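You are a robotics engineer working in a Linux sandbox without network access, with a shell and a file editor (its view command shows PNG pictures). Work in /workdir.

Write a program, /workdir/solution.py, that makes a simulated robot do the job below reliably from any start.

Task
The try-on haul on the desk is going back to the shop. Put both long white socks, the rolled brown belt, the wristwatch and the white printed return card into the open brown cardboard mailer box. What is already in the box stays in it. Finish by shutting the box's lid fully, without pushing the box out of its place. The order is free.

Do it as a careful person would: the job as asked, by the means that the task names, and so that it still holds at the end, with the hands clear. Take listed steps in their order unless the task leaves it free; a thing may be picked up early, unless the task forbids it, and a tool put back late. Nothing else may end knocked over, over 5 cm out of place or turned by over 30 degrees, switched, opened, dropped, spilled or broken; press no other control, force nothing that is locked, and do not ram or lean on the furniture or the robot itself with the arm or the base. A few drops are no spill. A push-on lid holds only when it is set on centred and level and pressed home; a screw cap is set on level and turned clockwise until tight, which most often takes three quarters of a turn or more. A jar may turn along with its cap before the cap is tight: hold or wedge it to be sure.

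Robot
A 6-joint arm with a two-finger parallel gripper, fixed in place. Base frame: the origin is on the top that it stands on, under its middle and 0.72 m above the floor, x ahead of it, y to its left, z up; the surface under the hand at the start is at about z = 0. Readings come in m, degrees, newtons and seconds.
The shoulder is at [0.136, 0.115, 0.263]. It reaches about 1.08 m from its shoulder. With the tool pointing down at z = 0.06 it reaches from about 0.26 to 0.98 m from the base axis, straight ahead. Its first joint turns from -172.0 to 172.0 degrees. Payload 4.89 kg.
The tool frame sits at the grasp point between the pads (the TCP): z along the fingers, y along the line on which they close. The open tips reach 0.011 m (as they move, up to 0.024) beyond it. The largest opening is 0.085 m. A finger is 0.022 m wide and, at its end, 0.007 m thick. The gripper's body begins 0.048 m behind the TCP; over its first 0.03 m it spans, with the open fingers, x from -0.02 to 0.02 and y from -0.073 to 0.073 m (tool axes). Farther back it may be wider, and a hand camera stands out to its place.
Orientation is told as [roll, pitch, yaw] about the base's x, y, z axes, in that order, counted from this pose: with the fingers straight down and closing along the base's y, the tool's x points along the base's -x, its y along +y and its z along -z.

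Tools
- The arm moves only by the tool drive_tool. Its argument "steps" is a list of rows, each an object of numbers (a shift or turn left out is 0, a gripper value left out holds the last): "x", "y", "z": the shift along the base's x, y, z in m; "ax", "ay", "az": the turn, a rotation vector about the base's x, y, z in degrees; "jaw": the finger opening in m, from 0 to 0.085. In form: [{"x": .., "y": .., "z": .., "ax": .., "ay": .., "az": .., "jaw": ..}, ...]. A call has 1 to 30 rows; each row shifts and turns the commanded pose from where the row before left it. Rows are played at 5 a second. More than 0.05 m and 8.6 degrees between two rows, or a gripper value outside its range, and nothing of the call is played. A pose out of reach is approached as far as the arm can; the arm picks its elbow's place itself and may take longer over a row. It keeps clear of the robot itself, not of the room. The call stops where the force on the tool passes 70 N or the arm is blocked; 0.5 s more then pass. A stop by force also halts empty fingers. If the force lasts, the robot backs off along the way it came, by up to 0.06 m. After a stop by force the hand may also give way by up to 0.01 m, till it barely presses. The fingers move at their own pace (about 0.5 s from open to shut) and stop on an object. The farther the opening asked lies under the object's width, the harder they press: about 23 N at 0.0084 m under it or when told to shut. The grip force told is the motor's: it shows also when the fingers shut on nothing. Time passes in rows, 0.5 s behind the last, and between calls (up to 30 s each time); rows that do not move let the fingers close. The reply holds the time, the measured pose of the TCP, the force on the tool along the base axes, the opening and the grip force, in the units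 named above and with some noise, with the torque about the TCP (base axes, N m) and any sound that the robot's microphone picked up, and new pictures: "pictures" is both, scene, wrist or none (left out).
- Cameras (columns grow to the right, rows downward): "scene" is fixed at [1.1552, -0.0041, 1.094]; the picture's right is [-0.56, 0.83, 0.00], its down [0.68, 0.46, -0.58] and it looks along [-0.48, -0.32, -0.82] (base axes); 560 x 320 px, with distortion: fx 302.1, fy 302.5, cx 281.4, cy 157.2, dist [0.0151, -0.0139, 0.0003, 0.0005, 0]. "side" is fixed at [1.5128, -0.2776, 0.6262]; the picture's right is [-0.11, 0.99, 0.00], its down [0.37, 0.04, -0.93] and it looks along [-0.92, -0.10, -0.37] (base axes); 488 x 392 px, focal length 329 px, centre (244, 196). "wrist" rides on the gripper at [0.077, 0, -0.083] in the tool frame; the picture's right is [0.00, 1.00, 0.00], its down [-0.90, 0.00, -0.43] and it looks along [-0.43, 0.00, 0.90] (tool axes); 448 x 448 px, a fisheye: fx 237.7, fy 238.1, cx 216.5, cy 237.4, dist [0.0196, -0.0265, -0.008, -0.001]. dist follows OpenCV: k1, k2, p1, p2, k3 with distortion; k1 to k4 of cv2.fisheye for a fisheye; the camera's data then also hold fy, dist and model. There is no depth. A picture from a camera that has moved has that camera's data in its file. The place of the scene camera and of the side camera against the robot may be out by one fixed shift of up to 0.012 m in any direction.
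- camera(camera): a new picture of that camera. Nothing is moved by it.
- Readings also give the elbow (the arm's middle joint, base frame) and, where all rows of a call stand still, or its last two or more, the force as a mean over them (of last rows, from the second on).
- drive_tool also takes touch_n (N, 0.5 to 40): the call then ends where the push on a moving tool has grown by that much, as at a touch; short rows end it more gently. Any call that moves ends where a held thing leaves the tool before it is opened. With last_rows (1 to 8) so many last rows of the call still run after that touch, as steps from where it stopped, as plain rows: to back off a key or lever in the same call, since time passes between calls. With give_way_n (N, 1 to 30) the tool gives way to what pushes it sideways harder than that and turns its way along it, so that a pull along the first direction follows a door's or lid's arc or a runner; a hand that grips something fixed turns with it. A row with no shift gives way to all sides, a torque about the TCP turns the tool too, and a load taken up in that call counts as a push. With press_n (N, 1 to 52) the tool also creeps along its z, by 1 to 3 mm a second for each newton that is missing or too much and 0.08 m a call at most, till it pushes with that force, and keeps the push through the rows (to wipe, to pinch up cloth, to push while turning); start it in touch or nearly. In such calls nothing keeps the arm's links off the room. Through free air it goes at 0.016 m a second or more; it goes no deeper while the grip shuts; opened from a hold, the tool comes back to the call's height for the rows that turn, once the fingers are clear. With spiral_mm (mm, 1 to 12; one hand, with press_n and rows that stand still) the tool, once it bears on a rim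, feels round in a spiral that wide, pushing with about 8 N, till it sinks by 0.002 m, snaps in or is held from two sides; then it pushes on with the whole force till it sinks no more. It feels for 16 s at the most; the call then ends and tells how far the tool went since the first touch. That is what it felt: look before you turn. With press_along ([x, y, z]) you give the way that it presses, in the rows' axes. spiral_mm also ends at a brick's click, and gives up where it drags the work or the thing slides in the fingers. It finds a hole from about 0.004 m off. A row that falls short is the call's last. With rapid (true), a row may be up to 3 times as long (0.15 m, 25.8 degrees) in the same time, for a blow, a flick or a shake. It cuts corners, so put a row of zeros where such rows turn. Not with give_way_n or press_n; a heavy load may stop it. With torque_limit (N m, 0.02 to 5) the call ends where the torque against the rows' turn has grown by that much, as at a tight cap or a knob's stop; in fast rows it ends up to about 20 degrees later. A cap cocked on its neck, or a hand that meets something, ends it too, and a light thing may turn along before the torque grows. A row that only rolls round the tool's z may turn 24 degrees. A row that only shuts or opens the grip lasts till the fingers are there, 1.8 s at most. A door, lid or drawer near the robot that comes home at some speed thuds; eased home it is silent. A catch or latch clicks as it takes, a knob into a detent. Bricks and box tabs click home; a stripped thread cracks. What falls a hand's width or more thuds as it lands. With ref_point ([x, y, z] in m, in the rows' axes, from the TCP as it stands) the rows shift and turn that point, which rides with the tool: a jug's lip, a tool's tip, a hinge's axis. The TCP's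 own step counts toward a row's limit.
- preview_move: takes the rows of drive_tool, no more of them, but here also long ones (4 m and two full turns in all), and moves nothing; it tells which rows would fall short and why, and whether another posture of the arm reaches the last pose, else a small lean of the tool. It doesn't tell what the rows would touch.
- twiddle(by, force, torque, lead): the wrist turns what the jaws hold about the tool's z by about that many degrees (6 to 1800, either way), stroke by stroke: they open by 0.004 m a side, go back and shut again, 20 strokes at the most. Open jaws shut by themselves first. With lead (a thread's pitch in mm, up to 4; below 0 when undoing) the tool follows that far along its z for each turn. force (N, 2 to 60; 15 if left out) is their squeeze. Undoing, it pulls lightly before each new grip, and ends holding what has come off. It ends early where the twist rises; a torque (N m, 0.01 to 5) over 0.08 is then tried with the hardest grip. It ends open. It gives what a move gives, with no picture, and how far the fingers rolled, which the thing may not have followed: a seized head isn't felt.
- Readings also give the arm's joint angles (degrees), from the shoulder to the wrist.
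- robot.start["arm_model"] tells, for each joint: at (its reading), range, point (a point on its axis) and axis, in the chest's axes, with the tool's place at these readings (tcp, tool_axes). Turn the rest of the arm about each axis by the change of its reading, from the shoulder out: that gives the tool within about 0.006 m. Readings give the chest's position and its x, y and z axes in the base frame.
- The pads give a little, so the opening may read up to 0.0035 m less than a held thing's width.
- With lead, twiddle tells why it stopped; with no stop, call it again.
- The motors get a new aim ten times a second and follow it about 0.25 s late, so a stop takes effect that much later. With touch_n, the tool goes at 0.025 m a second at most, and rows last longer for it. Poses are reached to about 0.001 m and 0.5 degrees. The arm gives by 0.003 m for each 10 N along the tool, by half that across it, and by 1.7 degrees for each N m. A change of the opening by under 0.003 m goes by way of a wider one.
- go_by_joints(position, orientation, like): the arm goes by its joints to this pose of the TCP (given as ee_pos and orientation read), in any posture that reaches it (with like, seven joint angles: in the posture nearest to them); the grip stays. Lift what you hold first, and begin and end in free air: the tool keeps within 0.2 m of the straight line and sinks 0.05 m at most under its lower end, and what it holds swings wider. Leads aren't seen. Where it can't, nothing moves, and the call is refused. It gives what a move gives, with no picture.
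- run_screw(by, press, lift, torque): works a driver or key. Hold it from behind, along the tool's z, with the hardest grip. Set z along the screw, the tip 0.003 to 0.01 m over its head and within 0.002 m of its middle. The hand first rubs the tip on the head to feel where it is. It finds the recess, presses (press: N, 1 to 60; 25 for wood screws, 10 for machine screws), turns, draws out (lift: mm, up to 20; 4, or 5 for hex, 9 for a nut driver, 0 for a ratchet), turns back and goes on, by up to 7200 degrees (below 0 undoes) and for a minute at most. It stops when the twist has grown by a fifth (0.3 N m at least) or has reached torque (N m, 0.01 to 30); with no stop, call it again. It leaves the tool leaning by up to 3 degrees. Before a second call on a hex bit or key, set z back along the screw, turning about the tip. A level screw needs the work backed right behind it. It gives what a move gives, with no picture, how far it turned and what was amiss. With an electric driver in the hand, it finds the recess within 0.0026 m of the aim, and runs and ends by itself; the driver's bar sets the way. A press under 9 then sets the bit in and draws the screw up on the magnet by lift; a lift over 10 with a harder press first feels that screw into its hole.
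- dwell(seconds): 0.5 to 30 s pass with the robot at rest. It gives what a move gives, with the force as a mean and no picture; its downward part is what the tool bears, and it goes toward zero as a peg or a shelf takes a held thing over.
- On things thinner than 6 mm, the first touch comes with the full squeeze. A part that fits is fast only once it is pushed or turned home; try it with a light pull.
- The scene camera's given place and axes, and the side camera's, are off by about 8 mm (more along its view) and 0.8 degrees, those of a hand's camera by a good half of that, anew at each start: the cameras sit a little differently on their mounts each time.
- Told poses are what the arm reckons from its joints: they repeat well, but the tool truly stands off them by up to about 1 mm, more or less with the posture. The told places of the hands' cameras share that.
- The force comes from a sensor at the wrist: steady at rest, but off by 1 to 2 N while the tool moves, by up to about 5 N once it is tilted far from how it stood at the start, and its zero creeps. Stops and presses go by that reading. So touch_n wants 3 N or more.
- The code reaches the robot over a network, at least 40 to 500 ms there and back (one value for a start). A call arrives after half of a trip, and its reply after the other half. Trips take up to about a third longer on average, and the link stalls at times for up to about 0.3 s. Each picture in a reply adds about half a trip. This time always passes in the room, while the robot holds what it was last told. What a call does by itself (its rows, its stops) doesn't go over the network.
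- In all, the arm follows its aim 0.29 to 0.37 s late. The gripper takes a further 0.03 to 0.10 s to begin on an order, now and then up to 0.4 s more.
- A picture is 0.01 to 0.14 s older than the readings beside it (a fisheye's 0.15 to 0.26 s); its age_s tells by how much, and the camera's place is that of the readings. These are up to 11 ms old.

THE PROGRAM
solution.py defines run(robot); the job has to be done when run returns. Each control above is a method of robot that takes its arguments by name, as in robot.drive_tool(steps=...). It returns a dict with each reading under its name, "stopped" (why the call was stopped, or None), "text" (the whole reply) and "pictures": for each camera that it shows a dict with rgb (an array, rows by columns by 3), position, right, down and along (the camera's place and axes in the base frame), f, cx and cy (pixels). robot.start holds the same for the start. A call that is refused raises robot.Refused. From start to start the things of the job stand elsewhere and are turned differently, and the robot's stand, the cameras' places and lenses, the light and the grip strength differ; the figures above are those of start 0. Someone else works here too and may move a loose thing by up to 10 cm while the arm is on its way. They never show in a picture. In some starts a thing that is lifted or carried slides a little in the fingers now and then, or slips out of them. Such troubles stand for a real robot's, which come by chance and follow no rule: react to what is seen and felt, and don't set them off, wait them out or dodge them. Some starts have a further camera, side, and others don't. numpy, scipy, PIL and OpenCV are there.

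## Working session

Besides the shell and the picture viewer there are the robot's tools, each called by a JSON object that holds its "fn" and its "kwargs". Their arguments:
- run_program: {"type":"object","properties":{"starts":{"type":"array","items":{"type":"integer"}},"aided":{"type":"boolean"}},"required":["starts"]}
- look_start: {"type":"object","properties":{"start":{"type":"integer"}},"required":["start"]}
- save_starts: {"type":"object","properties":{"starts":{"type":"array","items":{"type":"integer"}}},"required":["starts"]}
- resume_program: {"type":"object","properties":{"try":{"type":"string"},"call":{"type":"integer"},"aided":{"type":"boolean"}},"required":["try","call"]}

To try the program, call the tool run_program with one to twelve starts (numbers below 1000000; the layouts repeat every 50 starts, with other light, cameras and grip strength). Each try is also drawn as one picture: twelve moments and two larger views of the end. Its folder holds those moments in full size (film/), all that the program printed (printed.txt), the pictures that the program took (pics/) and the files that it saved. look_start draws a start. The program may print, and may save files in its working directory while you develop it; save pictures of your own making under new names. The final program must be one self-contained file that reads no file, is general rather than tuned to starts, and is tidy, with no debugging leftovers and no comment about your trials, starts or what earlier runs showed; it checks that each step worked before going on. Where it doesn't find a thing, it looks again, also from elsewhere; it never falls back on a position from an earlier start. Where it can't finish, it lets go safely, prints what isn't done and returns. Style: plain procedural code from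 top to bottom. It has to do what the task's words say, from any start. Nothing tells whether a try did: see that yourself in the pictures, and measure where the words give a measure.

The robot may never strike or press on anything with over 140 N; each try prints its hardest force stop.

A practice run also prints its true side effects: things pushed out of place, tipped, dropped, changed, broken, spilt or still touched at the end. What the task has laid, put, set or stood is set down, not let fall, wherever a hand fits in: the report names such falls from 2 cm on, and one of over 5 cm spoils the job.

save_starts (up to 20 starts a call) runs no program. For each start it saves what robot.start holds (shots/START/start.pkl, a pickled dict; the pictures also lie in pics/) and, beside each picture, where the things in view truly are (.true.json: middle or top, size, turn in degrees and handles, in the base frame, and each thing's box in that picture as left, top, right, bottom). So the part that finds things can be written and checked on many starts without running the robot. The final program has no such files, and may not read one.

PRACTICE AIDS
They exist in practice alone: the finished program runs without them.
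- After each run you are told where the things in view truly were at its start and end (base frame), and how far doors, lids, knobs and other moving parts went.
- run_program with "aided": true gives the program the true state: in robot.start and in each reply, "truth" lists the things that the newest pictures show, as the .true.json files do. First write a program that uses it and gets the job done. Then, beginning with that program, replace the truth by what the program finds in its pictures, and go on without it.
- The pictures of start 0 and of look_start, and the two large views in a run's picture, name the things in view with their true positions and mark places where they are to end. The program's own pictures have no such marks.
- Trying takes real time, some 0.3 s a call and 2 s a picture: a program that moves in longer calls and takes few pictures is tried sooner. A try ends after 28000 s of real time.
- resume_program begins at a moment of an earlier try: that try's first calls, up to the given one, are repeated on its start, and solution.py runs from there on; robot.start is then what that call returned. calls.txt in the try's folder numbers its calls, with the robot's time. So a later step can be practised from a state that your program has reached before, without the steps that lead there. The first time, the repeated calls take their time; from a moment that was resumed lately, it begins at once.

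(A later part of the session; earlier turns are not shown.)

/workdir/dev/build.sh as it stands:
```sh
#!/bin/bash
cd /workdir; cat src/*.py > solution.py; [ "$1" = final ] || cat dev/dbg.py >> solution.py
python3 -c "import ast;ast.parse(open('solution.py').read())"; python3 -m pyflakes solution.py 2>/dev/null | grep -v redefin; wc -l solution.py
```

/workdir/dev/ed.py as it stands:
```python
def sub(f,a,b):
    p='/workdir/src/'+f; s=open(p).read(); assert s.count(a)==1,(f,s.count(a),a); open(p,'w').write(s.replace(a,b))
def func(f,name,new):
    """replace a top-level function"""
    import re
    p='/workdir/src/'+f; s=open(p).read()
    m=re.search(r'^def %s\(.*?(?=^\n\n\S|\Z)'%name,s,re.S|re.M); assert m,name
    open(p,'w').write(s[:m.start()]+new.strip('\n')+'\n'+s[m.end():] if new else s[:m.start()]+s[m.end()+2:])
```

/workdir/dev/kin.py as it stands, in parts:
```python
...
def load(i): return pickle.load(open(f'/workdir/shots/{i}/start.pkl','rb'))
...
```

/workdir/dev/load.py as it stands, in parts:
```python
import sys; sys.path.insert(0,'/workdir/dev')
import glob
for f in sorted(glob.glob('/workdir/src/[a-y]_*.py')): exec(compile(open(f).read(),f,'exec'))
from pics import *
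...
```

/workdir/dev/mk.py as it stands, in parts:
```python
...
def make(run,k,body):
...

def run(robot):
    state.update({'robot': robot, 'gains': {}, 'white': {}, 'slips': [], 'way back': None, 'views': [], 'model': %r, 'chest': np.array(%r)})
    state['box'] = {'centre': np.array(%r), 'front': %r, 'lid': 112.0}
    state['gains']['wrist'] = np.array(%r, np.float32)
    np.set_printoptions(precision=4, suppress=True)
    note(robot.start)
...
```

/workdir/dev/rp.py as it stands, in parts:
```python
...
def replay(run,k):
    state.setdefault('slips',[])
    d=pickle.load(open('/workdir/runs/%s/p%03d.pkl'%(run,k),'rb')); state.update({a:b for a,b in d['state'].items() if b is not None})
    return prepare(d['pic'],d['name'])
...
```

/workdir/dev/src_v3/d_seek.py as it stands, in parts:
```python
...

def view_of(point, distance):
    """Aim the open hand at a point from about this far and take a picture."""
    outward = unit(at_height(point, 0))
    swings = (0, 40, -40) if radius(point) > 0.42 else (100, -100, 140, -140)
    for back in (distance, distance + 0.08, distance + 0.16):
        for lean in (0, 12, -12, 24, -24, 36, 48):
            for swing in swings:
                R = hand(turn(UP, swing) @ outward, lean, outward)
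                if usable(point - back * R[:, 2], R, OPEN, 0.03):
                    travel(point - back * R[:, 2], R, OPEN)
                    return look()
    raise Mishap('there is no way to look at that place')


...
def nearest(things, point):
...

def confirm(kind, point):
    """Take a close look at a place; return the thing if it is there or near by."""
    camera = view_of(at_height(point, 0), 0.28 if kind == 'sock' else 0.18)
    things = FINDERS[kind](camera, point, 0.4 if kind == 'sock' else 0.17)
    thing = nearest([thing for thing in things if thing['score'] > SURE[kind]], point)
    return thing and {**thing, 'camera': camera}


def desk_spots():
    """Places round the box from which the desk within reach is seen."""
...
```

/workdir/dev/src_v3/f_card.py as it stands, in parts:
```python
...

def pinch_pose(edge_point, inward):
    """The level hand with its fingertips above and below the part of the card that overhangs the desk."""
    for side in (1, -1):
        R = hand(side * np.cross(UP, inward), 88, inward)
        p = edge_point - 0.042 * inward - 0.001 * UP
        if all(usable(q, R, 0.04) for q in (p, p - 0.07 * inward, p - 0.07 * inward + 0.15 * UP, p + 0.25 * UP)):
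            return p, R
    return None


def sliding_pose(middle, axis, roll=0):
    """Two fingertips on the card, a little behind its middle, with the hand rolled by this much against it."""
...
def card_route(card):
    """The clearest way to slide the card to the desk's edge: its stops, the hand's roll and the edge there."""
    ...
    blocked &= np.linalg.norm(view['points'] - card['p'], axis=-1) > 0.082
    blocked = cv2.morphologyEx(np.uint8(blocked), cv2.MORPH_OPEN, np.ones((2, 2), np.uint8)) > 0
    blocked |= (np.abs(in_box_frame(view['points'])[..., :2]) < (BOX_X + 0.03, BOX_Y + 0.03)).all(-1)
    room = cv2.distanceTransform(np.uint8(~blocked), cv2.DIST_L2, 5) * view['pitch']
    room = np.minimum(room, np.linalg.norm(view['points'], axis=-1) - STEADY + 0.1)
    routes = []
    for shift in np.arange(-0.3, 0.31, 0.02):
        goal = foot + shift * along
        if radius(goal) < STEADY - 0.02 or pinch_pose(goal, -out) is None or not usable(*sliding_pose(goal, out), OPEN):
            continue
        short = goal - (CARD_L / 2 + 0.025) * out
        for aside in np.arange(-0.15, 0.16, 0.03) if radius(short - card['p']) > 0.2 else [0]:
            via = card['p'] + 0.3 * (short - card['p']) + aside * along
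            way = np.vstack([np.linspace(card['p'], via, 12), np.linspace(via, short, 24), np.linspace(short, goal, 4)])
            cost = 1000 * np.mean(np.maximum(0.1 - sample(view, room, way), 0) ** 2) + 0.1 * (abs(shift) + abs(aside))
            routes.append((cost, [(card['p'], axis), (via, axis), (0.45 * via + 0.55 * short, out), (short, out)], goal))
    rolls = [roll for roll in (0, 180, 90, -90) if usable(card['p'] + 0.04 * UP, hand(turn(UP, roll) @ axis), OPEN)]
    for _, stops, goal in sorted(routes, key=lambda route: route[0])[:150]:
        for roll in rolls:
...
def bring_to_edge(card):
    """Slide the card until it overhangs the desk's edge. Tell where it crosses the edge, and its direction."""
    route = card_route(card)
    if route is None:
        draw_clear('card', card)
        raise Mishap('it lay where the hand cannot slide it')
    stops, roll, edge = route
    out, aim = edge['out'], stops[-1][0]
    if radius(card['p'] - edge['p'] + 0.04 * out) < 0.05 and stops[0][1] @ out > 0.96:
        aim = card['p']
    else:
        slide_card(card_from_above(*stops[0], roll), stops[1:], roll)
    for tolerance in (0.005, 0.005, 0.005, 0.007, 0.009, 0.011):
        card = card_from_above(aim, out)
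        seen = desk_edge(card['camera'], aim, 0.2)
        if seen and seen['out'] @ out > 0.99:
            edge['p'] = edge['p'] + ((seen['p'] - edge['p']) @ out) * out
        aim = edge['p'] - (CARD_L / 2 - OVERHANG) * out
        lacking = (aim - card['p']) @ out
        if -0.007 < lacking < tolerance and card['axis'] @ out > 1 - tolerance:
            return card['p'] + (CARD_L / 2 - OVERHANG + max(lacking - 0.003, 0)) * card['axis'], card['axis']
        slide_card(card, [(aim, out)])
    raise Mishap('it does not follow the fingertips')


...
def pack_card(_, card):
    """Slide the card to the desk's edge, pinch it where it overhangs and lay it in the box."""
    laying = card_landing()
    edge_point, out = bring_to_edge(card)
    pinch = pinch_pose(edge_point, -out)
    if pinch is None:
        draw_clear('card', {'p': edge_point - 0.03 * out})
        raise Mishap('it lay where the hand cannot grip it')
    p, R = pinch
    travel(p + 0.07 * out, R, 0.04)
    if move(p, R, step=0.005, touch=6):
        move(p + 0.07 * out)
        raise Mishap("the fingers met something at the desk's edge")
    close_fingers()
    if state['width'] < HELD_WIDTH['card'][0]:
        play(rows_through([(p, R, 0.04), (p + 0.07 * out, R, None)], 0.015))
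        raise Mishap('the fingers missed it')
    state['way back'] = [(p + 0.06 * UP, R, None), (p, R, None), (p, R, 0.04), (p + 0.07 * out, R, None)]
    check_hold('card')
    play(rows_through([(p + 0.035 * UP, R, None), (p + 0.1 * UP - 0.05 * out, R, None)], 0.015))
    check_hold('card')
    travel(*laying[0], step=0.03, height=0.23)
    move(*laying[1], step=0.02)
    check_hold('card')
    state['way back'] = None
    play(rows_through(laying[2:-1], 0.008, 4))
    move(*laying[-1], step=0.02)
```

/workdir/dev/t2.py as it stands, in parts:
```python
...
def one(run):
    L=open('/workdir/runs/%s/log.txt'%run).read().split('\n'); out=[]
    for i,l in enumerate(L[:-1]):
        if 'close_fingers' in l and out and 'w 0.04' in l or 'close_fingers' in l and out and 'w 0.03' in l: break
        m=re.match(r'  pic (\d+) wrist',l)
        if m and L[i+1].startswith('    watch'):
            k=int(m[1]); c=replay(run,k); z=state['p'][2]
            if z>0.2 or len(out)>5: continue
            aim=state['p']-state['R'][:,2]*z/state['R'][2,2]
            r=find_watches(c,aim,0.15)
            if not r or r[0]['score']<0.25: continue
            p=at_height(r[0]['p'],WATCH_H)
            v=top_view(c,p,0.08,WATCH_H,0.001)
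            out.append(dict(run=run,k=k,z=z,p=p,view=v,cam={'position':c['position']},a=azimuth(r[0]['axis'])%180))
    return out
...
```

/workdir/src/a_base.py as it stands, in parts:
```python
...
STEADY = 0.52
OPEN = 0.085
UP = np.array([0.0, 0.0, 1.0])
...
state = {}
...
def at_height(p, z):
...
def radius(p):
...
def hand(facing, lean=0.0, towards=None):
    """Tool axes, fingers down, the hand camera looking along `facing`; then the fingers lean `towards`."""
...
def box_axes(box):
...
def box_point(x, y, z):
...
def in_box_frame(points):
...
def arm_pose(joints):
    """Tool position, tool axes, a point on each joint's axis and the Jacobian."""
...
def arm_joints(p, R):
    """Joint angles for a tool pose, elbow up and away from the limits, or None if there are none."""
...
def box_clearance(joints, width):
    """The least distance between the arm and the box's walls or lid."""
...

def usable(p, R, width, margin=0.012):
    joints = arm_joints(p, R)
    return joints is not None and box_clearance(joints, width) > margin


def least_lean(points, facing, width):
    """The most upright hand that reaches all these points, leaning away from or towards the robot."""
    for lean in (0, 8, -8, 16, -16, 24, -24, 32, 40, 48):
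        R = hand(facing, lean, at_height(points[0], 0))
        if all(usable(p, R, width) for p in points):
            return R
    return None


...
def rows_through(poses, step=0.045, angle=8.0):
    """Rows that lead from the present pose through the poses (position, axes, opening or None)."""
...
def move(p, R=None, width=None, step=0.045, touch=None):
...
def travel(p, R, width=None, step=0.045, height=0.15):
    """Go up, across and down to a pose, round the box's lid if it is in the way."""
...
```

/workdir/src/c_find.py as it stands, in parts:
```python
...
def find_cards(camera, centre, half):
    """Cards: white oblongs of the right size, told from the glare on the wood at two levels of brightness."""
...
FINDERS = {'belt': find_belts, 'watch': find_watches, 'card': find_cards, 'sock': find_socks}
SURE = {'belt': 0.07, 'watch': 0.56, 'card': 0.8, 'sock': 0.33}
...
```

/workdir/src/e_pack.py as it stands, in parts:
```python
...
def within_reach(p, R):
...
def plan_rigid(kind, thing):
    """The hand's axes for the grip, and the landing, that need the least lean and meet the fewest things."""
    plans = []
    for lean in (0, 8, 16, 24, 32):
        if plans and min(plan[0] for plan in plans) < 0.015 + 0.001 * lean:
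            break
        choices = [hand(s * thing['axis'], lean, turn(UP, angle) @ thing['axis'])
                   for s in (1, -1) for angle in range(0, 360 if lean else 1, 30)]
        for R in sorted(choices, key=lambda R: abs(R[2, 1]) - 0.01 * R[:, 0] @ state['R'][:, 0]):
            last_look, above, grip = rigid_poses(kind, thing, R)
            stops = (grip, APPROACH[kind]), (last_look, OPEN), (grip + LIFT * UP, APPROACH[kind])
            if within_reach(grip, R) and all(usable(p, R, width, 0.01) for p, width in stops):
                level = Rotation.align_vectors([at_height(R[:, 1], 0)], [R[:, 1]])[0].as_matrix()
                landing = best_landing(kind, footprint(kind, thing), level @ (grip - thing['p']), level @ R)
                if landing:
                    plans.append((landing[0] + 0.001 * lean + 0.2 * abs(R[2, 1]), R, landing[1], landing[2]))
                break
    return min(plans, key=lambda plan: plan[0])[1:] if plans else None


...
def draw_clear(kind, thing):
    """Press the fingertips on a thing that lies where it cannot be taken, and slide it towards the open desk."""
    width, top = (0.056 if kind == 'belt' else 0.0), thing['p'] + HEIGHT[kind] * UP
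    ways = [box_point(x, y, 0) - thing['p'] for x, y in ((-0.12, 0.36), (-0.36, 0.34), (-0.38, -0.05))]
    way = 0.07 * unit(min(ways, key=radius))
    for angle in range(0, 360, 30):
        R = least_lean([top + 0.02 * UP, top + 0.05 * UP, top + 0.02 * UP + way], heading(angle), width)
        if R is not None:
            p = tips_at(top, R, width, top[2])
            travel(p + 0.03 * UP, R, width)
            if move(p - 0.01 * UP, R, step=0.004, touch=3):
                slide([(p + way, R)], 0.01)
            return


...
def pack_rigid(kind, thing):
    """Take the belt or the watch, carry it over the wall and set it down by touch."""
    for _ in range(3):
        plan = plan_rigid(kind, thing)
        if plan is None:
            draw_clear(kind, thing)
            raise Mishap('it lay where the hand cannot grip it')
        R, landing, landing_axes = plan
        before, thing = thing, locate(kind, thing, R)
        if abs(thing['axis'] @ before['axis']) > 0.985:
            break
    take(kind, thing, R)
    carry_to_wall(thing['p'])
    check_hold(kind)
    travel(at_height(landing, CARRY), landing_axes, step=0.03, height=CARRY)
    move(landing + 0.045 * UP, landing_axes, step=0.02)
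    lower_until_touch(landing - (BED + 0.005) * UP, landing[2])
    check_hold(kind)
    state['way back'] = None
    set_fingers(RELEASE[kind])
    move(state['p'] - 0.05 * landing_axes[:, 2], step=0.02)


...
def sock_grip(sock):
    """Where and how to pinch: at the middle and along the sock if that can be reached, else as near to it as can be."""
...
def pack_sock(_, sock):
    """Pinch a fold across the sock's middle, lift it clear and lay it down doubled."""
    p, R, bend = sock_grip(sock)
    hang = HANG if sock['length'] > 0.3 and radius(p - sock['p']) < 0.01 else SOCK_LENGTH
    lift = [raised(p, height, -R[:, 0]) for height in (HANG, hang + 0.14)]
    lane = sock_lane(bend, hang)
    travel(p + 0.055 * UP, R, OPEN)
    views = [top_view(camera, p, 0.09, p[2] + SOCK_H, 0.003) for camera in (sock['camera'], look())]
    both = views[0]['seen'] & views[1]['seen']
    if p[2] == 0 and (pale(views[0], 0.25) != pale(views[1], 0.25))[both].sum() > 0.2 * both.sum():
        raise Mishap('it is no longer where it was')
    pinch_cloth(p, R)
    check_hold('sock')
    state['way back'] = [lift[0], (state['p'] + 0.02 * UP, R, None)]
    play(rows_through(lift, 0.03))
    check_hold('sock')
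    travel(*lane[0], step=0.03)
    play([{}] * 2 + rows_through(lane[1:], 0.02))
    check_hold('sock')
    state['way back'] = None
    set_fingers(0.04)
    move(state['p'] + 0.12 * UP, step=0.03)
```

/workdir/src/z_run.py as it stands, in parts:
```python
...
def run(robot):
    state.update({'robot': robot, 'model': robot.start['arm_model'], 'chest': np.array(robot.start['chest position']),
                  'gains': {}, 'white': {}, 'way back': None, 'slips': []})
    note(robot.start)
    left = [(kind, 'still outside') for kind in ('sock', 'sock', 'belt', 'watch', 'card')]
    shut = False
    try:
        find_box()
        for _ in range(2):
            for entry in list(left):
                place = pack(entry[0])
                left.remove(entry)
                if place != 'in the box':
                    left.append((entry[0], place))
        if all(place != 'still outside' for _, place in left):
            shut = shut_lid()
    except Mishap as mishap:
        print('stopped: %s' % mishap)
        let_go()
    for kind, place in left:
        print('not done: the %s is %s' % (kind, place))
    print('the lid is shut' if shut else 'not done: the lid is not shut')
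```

```bash
cd /workdir; n=$(grep -n "slide:" runs/023_start57/log.txt | head -1 | cut -d: -f1); sed -n "$((n-3)),$((n+42))p" runs/023_start57/log.txt | cut -c1-170 | grep -v "pic \|look:391"; grep -n "fell\|short" runs/023_start57/calls.txt | head -3 | cut -c1-400
```

```text
    card [(array([-0.374, -0.155]), 1.473, 3)]
#98 247.4 [-0.386 -0.155  0.031] tilt 0 F [-0.7, 0.1, 0.5] w 0.0348 ['slide_card:1256', 'bring_to_edge:1273'] 
#99 249.6 [-0.385 -0.155  0.024] tilt 0 F [-0.7, 0.6, 1.2] w 0.0348 ['slide_card:1257', 'bring_to_edge:1273'] stopped in row 6: the force on the tool changed by as much a
#100 256.7 [-0.247  0.294  0.024] tilt 0 F [1.2, -1.0, 8.1] w 0.0348 ['slide:1008', 'slide_card:1259'] 
#101 259.2 [-0.184  0.41   0.024] tilt 0 F [0.8, 0.3, 4.5] w 0.0348 ['slide:1008', 'slide_card:1259'] 
#102 260.9 [-0.185  0.411  0.033] tilt 0 F [-0.5, 0.5, 0.7] w 0.0348 ['slide:1012', 'slide_card:1259'] 
#103 262.3 [-0.184  0.422  0.061] tilt 0 F [-0.6, 0.4, 0.5] w 0.0853 ['travel:286', 'card_from_above:1245'] 
    card [(array([-0.184,  0.423]), 1.476, 90)]
    edge (array([-0.182,  0.51 ]), np.float64(89.2))
#106 265.9 [-0.184  0.411  0.031] tilt 0 F [-0.8, 0.3, 0.4] w 0.0348 ['slide_card:1256', 'bring_to_edge:1283'] 
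#107 268.1 [-0.184  0.411  0.024] tilt 0 F [-0.7, 0.1, 1.2] w 0.0348 ['slide_card:1257', 'bring_to_edge:1283'] stopped in row 6: the force on the tool changed by as much 
#108 270.4 [-0.184  0.483  0.024] tilt 0 F [1.0, 0.7, 4.6] w 0.0351 ['slide:1008', 'slide_card:1259'] 
#109 272.1 [-0.184  0.483  0.033] tilt 0 F [-0.6, 1.1, 0.7] w 0.0348 ['slide:1012', 'slide_card:1259'] 
#110 274.0 [-0.185  0.495  0.06 ] tilt 0 F [-0.4, 0.5, 0.7] w 0.0853 ['travel:286', 'card_from_above:1245'] 
    card [(array([-0.183,  0.494]), 1.486, 89)]
    edge (array([-0.188,  0.511]), np.float64(89.8))
#113 283.0 [-0.184  0.607  0.15 ] tilt 85 F [0.3, 1.9, -1.0] w 0.0403 ['travel:286', 'pack_card:1324'] 
#114 284.7 [-0.184  0.607  0.15 ] tilt 85 F [0.6, 1.8, -1.3] w 0.0653 ['set_fingers:238', 'let_go:1429'] 
#115 286.1 [-0.184  0.607  0.171] tilt 85 F [0.5, 1.2, -1.1] w 0.0653 ['let_go:1430', 'pack:1461'] 
#116 290.4 [-0.184  0.607  0.18 ] tilt 0 F [-0.5, -0.1, 0.8] w 0.0853 ['travel:286', 'view_of:811'] 
    card [(array([-0.184,  0.505]), 1.492, 89)]
#119 295.8 [-0.356  0.284  0.312] tilt 12 F [-0.7, 0.5, 0.2] w 0.0853 ['travel:286', 'view_of:811'] 
    edge (array([-0.489,  0.511]), np.float64(89.7))
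#122 301.4 [-0.184  0.504  0.061] tilt 0 F [0.1, 0.4, 0.7] w 0.0853 ['travel:286', 'card_from_above:1245'] 
    card [(array([-0.182,  0.494]), 1.484, 90)]
    edge (array([-0.182,  0.512]), np.float64(90.1))
#125 310.2 [-0.187  0.607  0.149] tilt 85 F [0.6, 1.4, -1.2] w 0.0397 ['travel:286', 'pack_card:1324'] 
#126 312.0 [-0.187  0.607  0.149] tilt 85 F [0.6, 1.5, -1.3] w 0.0647 ['set_fingers:238', 'let_go:1429'] 
#127 313.3 [-0.187  0.607  0.17 ] tilt 85 F [0.7, 1.7, -1.6] w 0.0647 ['let_go:1430', 'pack:1461'] 
#128 318.2 [-0.187  0.607  0.18 ] tilt 0 F [-0.3, 0.8, 0.6] w 0.0853 ['travel:286', 'view_of:811'] 
    card [(array([-0.184,  0.505]), 1.49, 89)]
#131 323.9 [-0.356  0.284  0.313] tilt 12 F [-1.1, 0.8, 0.9] w 0.0853 ['travel:286', 'view_of:811'] 
```

```bash
cd /workdir; sed -n 110,116p runs/023_start57/calls.txt | cut -c1-500; cd dev; cat > t.py <<'E'
from rp import *
import re
L=open('/workdir/runs/023_start57/log.txt').read()
k=int(re.findall(r'pic (\d+)',L[:L.index('#113 ')])[-1]); c=replay('023_start57',k)
print(state['joints'])
out=box_axes(state['box'])[:,1]
p,R=pinch_pose(box_point(-0.183,0.511,0),-out)
for q in (p,p+0.07*out,p+0.07*out+0.15*UP): print(q,arm_joints(q,R))
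print(np.array(state['model']['range']))
E
python3 t.py; grep -h "pack_card:1324" /workdir/runs/02[23]*/log.txt | cut -c1-60 | awk '{print $3,$4,$5,$6,$7,$8}' | head -26
```

```text
110 274.0 s drive_tool
111 275.3 s drive_tool
112 275.8 s camera
113 283.0 s drive_tool
114 284.7 s drive_tool
115 286.1 s drive_tool
116 290.4 s drive_tool
[ 92.4  36.5   0.  104.1 140.7  90.  -87.3]
[-0.157  0.598 -0.001] [117.259  79.846   0.     46.228  40.393 152.42   86.167]
[-0.227  0.598 -0.001] [121.808  89.028   0.     25.541  28.345 147.886  86.797]
[-0.227  0.598  0.149] [121.808  74.197   0.     33.872  21.83  147.882  86.81 ]
[[-170.  170.]
 [ -95.  112.]
 [   0.    0.]
 [   2.  164.]
 [ -66.  273.]
 [-170.  170.]
 [-175.  175.]]
[-0.297 0.629 -0.001] tilt 88 F
[-0.294 0.629 -0.001] tilt 88 F
[-0.224 0.631 -0.002] tilt 88 F
[-0.301 0.635 -0.001] tilt 88 F
[-0.291 0.626 -0.002] tilt 88 F
[-0.3 0.627 -0.002] tilt 88 F
[-0.35 0.638 -0.001] tilt 88 F
[-0.297 0.635 -0.001] tilt 88 F
[-0.317 0.637 -0.002] tilt 88 F
[-0.378 0.633 -0.002] tilt 88 F
[-0.354 0.641 -0.001] tilt 88 F
[-0.215 0.634 -0.001] tilt 88 F
[-0.184 0.607 0.15 ] tilt 85
[-0.187 0.607 0.149] tilt 85 F
[-0.184 0.607 0.15 ] tilt 85
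[-0.184 0.607 0.112] tilt 85 F
[-0.186 0.608 0.149] tilt 85 F
[-0.185 0.608 0.15 ] tilt 85
[-0.185 0.608 0.112] tilt 85 F
[-0.184 0.609 0.15 ] tilt 85
[-0.187 0.607 0.149] tilt 85 F
[-0.187 0.607 0.15 ] tilt 85
[-0.184 0.607 0.151] tilt 85 F
[-0.185 0.607 0.112] tilt 85 F
[-0.185 0.606 0.15 ] tilt 85
[-0.185 0.606 0.112] tilt 85 F
```

```bash
cd /workdir/dev; cat > t.py <<'E'
import re,mk
L=open('/workdir/runs/023_start57/log.txt').read()
k=int(re.findall(r'pic (\d+)',L[:L.index('#113 ')])[-1])
mk.make('023_start57',k,'''
    out=box_axes(state['box'])[:,1]
    p,R=pinch_pose(box_point(-0.183,0.511,0),-out)
    try: travel(p+0.07*out,R,0.04)
    except Mishap as m: print(m)
    print(state['reply']['text'][:900])
    print('model', arm_joints(state['p'],state['R']))
    for x in np.arange(-0.4,-0.1,0.03):
        for side in (1,-1):
            R = hand(side * np.cross(UP, -out), 88, -out); q=box_point(x,0.623,0.15); j=arm_joints(q,R)
            print(round(x,2),side,None if j is None else np.round(j))
    R=pinch_pose(box_point(-0.183,0.511,0),-out)[1]
    r=robot.preview_move(steps=rows_through([(p+0.07*out+0.15*UP,R,None)]))
    print(r['text'][:700])
''')
E
python3 t.py
```

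```text
(no output)
```

{"fn": "resume_program", "kwargs": {"try": "023_start57", "call": 112, "aided": true}}

```text
start 57: the program ran to its end; ended at 284 s after 2 calls; force stops 0; side effects: none; picture: runs/024_start57/film.png
truly, at the start (base frame, m): white sock middle [0.327, 0.412, 0.008], its own corners (two of the hem, then the upper outer ends) [[0.194, 0.555, 0.01], [0.296, 0.34, 0.009], [0.502, 0.316, 0.01], [0.502, 0.378, 0.011]], the middle of its top edge [0.316, 0.437, 0.006], 100% lying open; mailer box middle [0.4, 0.78, 0.048], turned -90.0 degrees; white sock middle [0.29, 0.24, 0.01], its own corners (two of the hem, then the upper outer ends) [[0.164, 0.38, 0.01], [0.266, 0.165, 0.009], [0.363, 0.185, 0.032], [0.399, 0.228, 0.026]], the middle of its top edge [0.286, 0.262, 0.006], 96% lying open; rolled belt middle [0.115, 0.874, 0.019], turned 35.0 degrees; wristwatch middle [-0.037, 0.23, 0.014], turned 92.0 degrees; return card middle [0.555, 0.41, 0.0], its own corners [[0.514, 0.471, 0.0], [0.52, 0.344, 0.0], [0.596, 0.348, 0.0], [0.59, 0.475, 0.0]], 100% lying open; mailer lid middle [0.639, 0.78, 0.276], turned to 112.0 degrees (shut 0.0, open 112.0)
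truly, at the end (base frame, m): white sock middle [0.503, 0.776, 0.045], its own corners (two of the hem, then the upper outer ends) [[0.51, 0.869, 0.053], [0.447, 0.711, 0.028], [0.527, 0.854, 0.009], [0.557, 0.823, 0.007]], the middle of its top edge [0.53, 0.706, 0.053], 50% lying open; mailer box middle [0.4, 0.78, 0.048], turned -90.0 degrees; white sock middle [0.386, 0.778, 0.035], its own corners (two of the hem, then the upper outer ends) [[0.398, 0.855, 0.053], [0.322, 0.726, 0.026], [0.414, 0.851, 0.022], [0.454, 0.842, 0.028]], the middle of its top edge [0.404, 0.692, 0.041], 54% lying open; rolled belt middle [0.295, 0.691, 0.037], turned -80.0 degrees; wristwatch middle [0.291, 0.822, 0.032], turned 6.0 degrees; return card middle [-0.103, 0.604, 0.0], its own corners [[-0.167, 0.567, 0.0], [-0.04, 0.564, 0.0], [-0.038, 0.64, 0.0], [-0.165, 0.643, 0.0]], 100% lying open; mailer lid middle [0.639, 0.78, 0.276], turned to 112.0 degrees (shut 0.0, open 112.0)
truly, parts that move: mailer lid turns from 0 (shut) to 112 (open) degrees: 112 at the start, 112 to 112 on the way, 112 at the end; wide desk drawer slides from 0 (shut) to 328 (open) mm: 0 at the start, 0 to 0 on the way, 0 at the end; parcel scale tare button slides from 0 (shut) to 2 (open) mm: -0 at the start, -0 to -0 on the way, -0 at the end; left middle desk drawer slides from 0 (shut) to 367 (open) mm: 0 at the start, 0 to 0 on the way, 0 at the end
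the arm fell short of its aim
time: 283.0
ee_pos: [-0.214, 0.5948, 0.15]
orientation: [-85.1, 5.1, 86.2]
contact_force: [0.3, 1.8, -1.0]
moment: [-0.04, -0.12, -0.21]
width: 0.0403
gripper_force: 0.2
joint angles: [120.4, 71.5, 0.0, 37.6, 27.7, 145.1, 77.8]
elbow: [-0.15, 0.3439, 0.3978]
out of reach, approached as far as the arm can: row 26 (row 26: the arm would meet the robot's body; short by 0.012 m and 6.0 degrees)
joints allow a turn about the tool's z of: [90.0, -250.0]
chest position: [0.0001, -0.0001, 0.2631]
chest axes: [[1.0, 0.0, 0.0], [0.0, 1.0, 0.0], [0.0, 0.0, 1.0]]
model [120.3925  71.6055   0.      37.408   27.5879 145.0728  77.8273]
-0.4 1 [132.  53.   0.  78.  44. 137.  88.]
-0.4 -1 [132.  53.   0.  78.  44. 137. -92.]
-0.37 1 [131.  55.   0.  74.  42. 139.  88.]
-0.37 -1 [131.  55.   0.  74.  42. 139. -92.]
-0.34 1 [129.  57.   0.  69.  40. 141.  88.]
-0.34 -1 [129.  57.   0.  69.  40. 141. -92.]
-0.31 1 [127.  60.   0.  64.  37. 142.  87.]
-0.31 -1 [127.  60.   0.  64.  37. 142. -93.]
-0.28 1 [126.  62.   0.  59.  35. 144.  87.]
-0.28 -1 [126.  62.   0.  59.  35. 144. -93.]
-0.25 1 [125.  65.   0.  53.  31. 145.  87.]
-0.25 -1 [125.  65.   0.  53.  31. 145. -93.]
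-0.22 1 [123.  69.   0.  45.  28. 146.  87.]
-0.22 -1 [123.  69.   0.  45.  28. 146. -93.]
-0.19 1 [122.  73.   0.  36.  23. 148.  87.]
-0.19 -1 [122.  73.   0.  36.  23. 148. -93.]
-0.16 1 [121.  79.   0.  24.  17. 149.  87.]
-0.16 -1 [121.  79.   0.  24.  17. 149. -93.]
-0.13 1 None
-0.13 -1 None
-0.1 1 None
-0.1 -1 None
would fall short: row 1 (row 1: the arm would meet the robot's body; short by 0.003 m and 2.0 degrees; no clear posture reaches the last pose from here; it does with the tool turned by [0.0, 15.0, 0.0] degrees about the base axes)
```

```bash
cd /workdir/dev; cat > t.py <<'E'
import re,mk
L=open('/workdir/runs/023_start57/log.txt').read()
k=int(re.findall(r'pic (\d+)',L[:L.index('#113 ')])[-1])
mk.make('023_start57',k,'''
    import re,pickle
    move(state['p']+0.3*UP)
    j0=state['joints'].copy(); res=[]
    def sweep(a,b,n=22):
        path=[j0+(a-j0)*k/8 for k in range(1,9)]+[a+(b-a)*k/n for k in range(1,n+1)]
        rows=rows_through([arm_pose(j)[:2]+(None,) for j in path],9,900)
        try: t=robot.preview_move(steps=rows)['text']
        except robot.Refused as e: return 'R'
        m=re.search(r'row (\\d+): ([^;)]*)',t)
        if not m: return 'ok'
        res.append((path[int(m[1])-1],path[int(m[1])-2],m[2]))
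        return '%s%d'%('' if 'body' in m[2] else '?',path[int(m[1])-1][4]) if int(m[1])>8 else 'lead'
    for j5 in (100,120,130,137,145,152,160,60,35):
        line=[]
        for j6 in (-150,-90,-45,0,45,90,150):
            a=np.array([j0[0],30,0,60,88,j5,j6]); b=a.copy(); b[4]=0
            line.append(sweep(a,b))
        print(j5,line)
    for j5 in (30,60,90,120,150):
        line=[]
        for j6 in (-150,-90,-45,0,45,90,150):
            a=np.array([j0[0],30,0,60,160,j5,j6]); b=a.copy(); b[4]=270
            line.append(sweep(a,b))
        print('up',j5,line)
    pickle.dump(res,open('res.pkl','wb'))
''')
E
python3 t.py
```

```text
(no output)
```

{"fn": "resume_program", "kwargs": {"try": "023_start57", "call": 112, "aided": true}}

```text
start 57: the program ran to its end; ended at 330 s after 99 calls; force stops 0; side effects: none; picture: runs/025_start57/film.png
truly, at the start (base frame, m): white sock middle [0.327, 0.412, 0.008], its own corners (two of the hem, then the upper outer ends) [[0.194, 0.555, 0.01], [0.296, 0.34, 0.009], [0.502, 0.316, 0.01], [0.502, 0.378, 0.011]], the middle of its top edge [0.316, 0.437, 0.006], 100% lying open; mailer box middle [0.4, 0.78, 0.048], turned -90.0 degrees; white sock middle [0.29, 0.24, 0.01], its own corners (two of the hem, then the upper outer ends) [[0.164, 0.38, 0.01], [0.266, 0.165, 0.009], [0.363, 0.185, 0.032], [0.399, 0.228, 0.026]], the middle of its top edge [0.286, 0.262, 0.006], 96% lying open; rolled belt middle [0.115, 0.874, 0.019], turned 35.0 degrees; wristwatch middle [-0.037, 0.23, 0.014], turned 92.0 degrees; return card middle [0.555, 0.41, 0.0], its own corners [[0.514, 0.471, 0.0], [0.52, 0.344, 0.0], [0.596, 0.348, 0.0], [0.59, 0.475, 0.0]], 100% lying open; mailer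 lid middle [0.639, 0.78, 0.276], turned to 112.0 degrees (shut 0.0, open 112.0)
truly, at the end (base frame, m): white sock middle [0.503, 0.776, 0.045], its own corners (two of the hem, then the upper outer ends) [[0.51, 0.869, 0.053], [0.447, 0.711, 0.028], [0.527, 0.854, 0.009], [0.557, 0.823, 0.007]], the middle of its top edge [0.53, 0.706, 0.053], 50% lying open; mailer box middle [0.4, 0.78, 0.048], turned -90.0 degrees; white sock middle [0.386, 0.778, 0.035], its own corners (two of the hem, then the upper outer ends) [[0.398, 0.855, 0.053], [0.322, 0.726, 0.026], [0.414, 0.851, 0.022], [0.454, 0.842, 0.028]], the middle of its top edge [0.404, 0.692, 0.041], 54% lying open; rolled belt middle [0.295, 0.691, 0.037], turned -80.0 degrees; wristwatch middle [0.291, 0.822, 0.032], turned 6.0 degrees; return card middle [-0.103, 0.604, 0.0], its own corners [[-0.167, 0.567, 0.0], [-0.04, 0.564, 0.0], [-0.038, 0.64, 0.0], [-0.165, 0.643, 0.0]], 100% lying open; mailer lid middle [0.639, 0.78, 0.276], turned to 112.0 degrees (shut 0.0, open 112.0)
truly, parts that move: mailer lid turns from 0 (shut) to 112 (open) degrees: 112 at the start, 112 to 112 on the way, 112 at the end; wide desk drawer slides from 0 (shut) to 328 (open) mm: 0 at the start, 0 to 0 on the way, 0 at the end
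100 ['ok', 'ok', 'ok', 'ok', 'ok', 'ok', 'ok']
120 ['ok', '4', 'ok', 'ok', '0', '4', 'ok']
130 ['0', '4', 'ok', 'ok', '8', '4', 'ok']
137 ['4', '12', '0', 'ok', '12', '12', 'ok']
145 ['4', '24', 'ok', 'ok', '20', '24', 'ok']
152 ['lead', '32', 'ok', 'ok', 'lead', '32', 'ok']
160 ['lead', 'lead', '8', 'ok', 'lead', 'lead', 'ok']
60 ['ok', 'ok', 'ok', 'ok', 'ok', 'ok', 'ok']
35 ['ok', 'ok', 'ok', 'ok', 'ok', 'ok', 'ok']
up 30 ['ok', 'ok', 'ok', 'ok', 'ok', 'ok', 'ok']
up 60 ['ok', 'ok', 'ok', 'ok', 'ok', 'ok', 'ok']
up 90 ['ok', 'ok', 'ok', 'ok', 'ok', 'ok', 'ok']
up 120 ['ok', 'ok', 'ok', 'ok', 'ok', 'ok', 'ok']
up 150 ['235', 'ok', '270', '245', 'lead', 'ok', '270']
```

```bash
cd /workdir; for s in 023_start69 023_start55 023_start64 023_start65 023_start66 023_start60 023_start61; do grep -h "pack_card:1324" runs/$s/log.txt | cut -c1-50 | head -1; done; cd dev; cat > t.py <<'E'
from rp import *
c=replay('023_start57',5)
b0=state['box']['centre'].copy(); ax=box_axes(state['box']); out=ax[:,1]
print(in_box_frame(np.zeros(3)))
def lim(j): return j[4]-np.interp(j[5],[100,120,130,137,145,152,160],[-10,6,7,14,27,35,60])
for x in np.arange(-0.36,-0.14,0.02):
    R = hand(np.cross(UP, -out), 88, -out); e=box_point(x,0.511,0); p=e+0.042*out
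    js=[arm_joints(q,R) for q in (p,p+0.07*out,p+0.07*out+0.1*UP,p+0.07*out+0.15*UP,p+0.035*UP,p+0.1*UP-0.05*out,p+0.23*UP-0.05*out,p+0.25*UP)]
    print('%.2f r%.2f'%(x,radius(e)),[None if j is None else '%d/%d'%(lim(j),j[5]) for j in js])
E
python3 t.py
```

```text
#130 282.2 [-0.229  0.625 -0.001] tilt 88 F [0.5, 
#113 245.7 [-0.215  0.634 -0.001] tilt 88 F [-0.7,
#110 236.3 [-0.225  0.629 -0.001] tilt 88 F [-0.2,
#111 226.1 [-0.216  0.63  -0.001] tilt 88 F [3.9, 
#125 248.8 [-0.231  0.634 -0.002] tilt 88 F [1.1, 
#110 231.4 [-0.292  0.633 -0.001] tilt 88 F [0.3, 
#109 222.0 [-0.331  0.623 -0.001] tilt 88 F [-1.6,
[-0.78   0.393  0.   ]
-0.36 r0.44 ['33/144', '33/139', '27/139', '23/139', '31/144', '26/148', '13/148', '11/144']
-0.34 r0.46 ['30/145', '30/140', '23/140', '19/140', '28/145', '23/149', '10/149', '9/145']
-0.32 r0.47 ['27/146', '26/141', '20/141', '16/141', '25/146', '21/150', '8/150', '6/146']
-0.30 r0.49 ['24/147', '22/142', '16/142', '13/142', '22/147', '18/151', '6/151', '4/147']
-0.28 r0.51 ['21/148', '18/143', '13/143', '9/143', '19/148', '14/152', '2/152', '1/148']
-0.26 r0.53 ['18/149', '14/144', '9/144', '5/144', '16/149', '10/153', '-1/153', '-1/149']
-0.24 r0.55 ['15/150', '11/145', '6/145', '2/145', '13/150', '6/153', '-5/153', '-3/150']
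-0.22 r0.57 ['11/151', '6/146', '2/146', '0/146', '9/151', '1/154', '-9/154', '-6/151']
-0.20 r0.59 ['8/151', '2/147', '-1/147', '-4/147', '6/151', '-2/155', '-13/155', '-9/151']
-0.18 r0.61 ['3/152', '-2/148', '-6/147', '-9/147', '1/152', '-7/156', '-17/156', '-14/152']
-0.16 r0.63 ['-2/153', None, '-11/148', '-14/148', '-3/153', '-11/156', '-22/156', '-19/153']
```

```bash
cd /workdir/dev; cp -r ../src src_v4; cat > e1.py <<'E'
from ed import *
func('a_base.py','usable','''
def usable(p, R, width, margin=0.012):
    """Whether the arm reaches a pose, clear of the box and without folding the hand onto its forearm."""
    joints = arm_joints(p, R)
    if joints is None or abs(joints[4] - 135) + 1.5 * joints[5] > 321:
        return False
    return box_clearance(joints, width) > margin


def worth_trying(p, R):
    """A grip that has been tried twice at the same place is not tried again."""
    return sum(radius(p - q) < 0.03 and np.trace(R.T @ axes) > 2.99 for q, axes in state['tried']) < 2
''')
sub('e_pack.py',"""            if within_reach(grip, R) and all(usable(p, R, width, 0.01) for p, width in stops):
""","""            if within_reach(grip, R) and worth_trying(thing['p'], R) and all(usable(p, R, w, 0.01) for p, w in stops):
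""")
sub('e_pack.py',"""        R, landing, landing_axes = plan
""","""        R, landing, landing_axes = plan
        state['tried'].append((thing['p'], R))
""")
sub('e_pack.py',"""            if R is not None:
                return p, R, np.cos""","""            if R is not None and worth_trying(p, R):
                return p, R, np.cos""")
sub('e_pack.py',"""    p, R, bend = sock_grip(sock)
""","""    p, R, bend = sock_grip(sock)
    state['tried'].append((p, R))
""")
func('f_card.py','pinch_pose','''
def pinch_pose(edge_point, inward):
    """The level hand with its fingertips above and below the part of the card that overhangs the desk."""
    for side in (1, -1):
        R = hand(side * np.cross(UP, inward), 88, inward)
        p = edge_point - 0.042 * inward - 0.001 * UP
        stops = p, p - 0.07 * inward, p - 0.07 * inward + 0.12 * UP, p + 0.1 * UP
        if worth_trying(p, R) and all(usable(stop, R, 0.04) for stop in stops):
            return p, R
    return None
''')
sub('f_card.py',"""        if radius(goal) < STEADY - 0.02 or pinch_pose(goal, -out) is None or not usable(*sliding_pose(goal, out), OPEN):
            continue
""","""        if radius(goal) < STEADY - 0.05 or not usable(*sliding_pose(goal, out), OPEN):
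            continue
        if any(pinch_pose(goal + slack * along, -out) is None for slack in (0.01, -0.01)):
            continue
""")
sub('f_card.py',"""    if radius(card['p'] - edge['p'] + 0.04 * out) < 0.05 and stops[0][1] @ out > 0.96:
""","""    off = card['p'] - edge['p']
    if off @ out > -0.09 and radius(off - (off @ out) * out) < 0.025 and stops[0][1] @ out > 0.96:
""")
sub('f_card.py',"""    p, R = pinch
    travel(p + 0.07 * out, R, 0.04)
""","""    p, R = pinch
    state['tried'].append(pinch)
    travel(p + 0.07 * out, R, 0.04, height=0.12)
""")
sub('z_run.py',"'slips': []}","'slips': [], 'tried': [], 'misses': 0}")
sub('d_seek.py','''def view_of(point, distance):
    """Aim the open hand at a point from about this far and take a picture."""''','''def view_of(point, distance, side=0):
    """Aim the open hand at a point from about this far and take a picture; `side` counts on to other sides."""''')
sub('d_seek.py',"for swing in swings:","for swing in np.roll(swings, -side):")
func('d_seek.py','confirm','''
def confirm(kind, point):
    """Take a close look at a place, from another side after each miss; return the thing if it is there or near by."""
    camera = view_of(at_height(point, 0), 0.28 if kind == 'sock' else 0.18, state['misses'])
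    things = FINDERS[kind](camera, point, 0.4 if kind == 'sock' else 0.17)
    thing = nearest([thing for thing in things if thing['score'] > SURE[kind]], point)
    state['misses'] = 0 if thing else state['misses'] + 1
    return thing and {**thing, 'camera': camera}
''')
E
python3 e1.py; sed -i "s/state.setdefault('slips',\[\])/state.setdefault('slips',[]); state.setdefault('tried',[]); state.setdefault('misses',0)/" rp.py; sed -i "s/'slips': \[\], /'slips': [], 'tried': [], 'misses': 0, /" mk.py
cat > t.py <<'E'
from rp import *
import re,time
for run in ('023_start57','023_start69','023_start55','023_start64','023_start66','023_start60','023_start62','023_start61','023_start63'):
    L=open('/workdir/runs/%s/log.txt'%run).read()
    i=L.index('    edge'); ks=[int(k) for k in re.findall(r'pic (\d+)',L[:i])]
    c0=replay(run,ks[-2]); card=find_cards(c0,box_point(-0.37,-0.155,0),0.17)
    if not card: print(run,'no card'); continue
    card={**card[0],'camera':c0}; c1=replay(run,ks[-1])
    import load; load.view_of=lambda *a: c1
    t=time.time(); r=card_route(card)
    print(run,in_box_frame(np.zeros(3))[0].round(2),r and ([in_box_frame(s[0])[:2] for s in r[0]],r[1],in_box_frame(r[2]['p'])[:2],round(radius(r[2]['p']),3)),round(time.time()-t,1))
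E
python3 t.py
```

```text
023_start57 -0.78 ([array([-0.367, -0.153]), array([-0.342,  0.019]), array([-0.31 ,  0.241]), array([-0.284,  0.423])], 0, array([-0.284,  0.511]), np.float64(0.51)) 0.2
023_start69 -0.78 ([array([-0.37 , -0.156]), array([-0.382,  0.019]), array([-0.287,  0.244]), array([-0.21 ,  0.429])], 0, array([-0.21 ,  0.517]), np.float64(0.586)) 0.2
023_start55 -0.78 ([array([-0.374, -0.155]), array([-0.386,  0.022]), array([-0.292,  0.251]), array([-0.215,  0.437])], 0, array([-0.215,  0.526]), np.float64(0.581)) 0.2
023_start64 -0.77 ([array([-0.367, -0.153]), array([-0.384,  0.021]), array([-0.297,  0.245]), array([-0.225,  0.428])], 0, array([-0.225,  0.517]), np.float64(0.562)) 0.2
023_start66 -0.78 ([array([-0.371, -0.16 ]), array([-0.389,  0.019]), array([-0.302,  0.249]), array([-0.231,  0.438])], 0, array([-0.231,  0.526]), np.float64(0.569)) 0.2
023_start60 -0.83 ([array([-0.371, -0.152]), array([-0.348,  0.024]), array([-0.319,  0.25 ]), array([-0.294,  0.434])], 0, array([-0.295,  0.523]), np.float64(0.548)) 0.2
023_start62 -0.88 ([array([-0.37 , -0.155]), array([-0.367,  0.021]), array([-0.362,  0.246]), array([-0.358,  0.431])], 0, array([-0.359,  0.519]), np.float64(0.537)) 0.2
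023_start61 -0.88 ([array([-0.369, -0.153]), array([-0.357,  0.022]), array([-0.341,  0.247]), array([-0.329,  0.432])], 0, array([-0.329,  0.52 ]), np.float64(0.564)) 0.2
023_start63 -0.88 ([array([-0.37 , -0.158]), array([-0.365,  0.019]), array([-0.36 ,  0.245]), array([-0.355,  0.431])], 0, array([-0.356,  0.519]), np.float64(0.538)) 0.2
```

```bash
cd /workdir/dev; ./build.sh
```

```text
1557 solution.py
```

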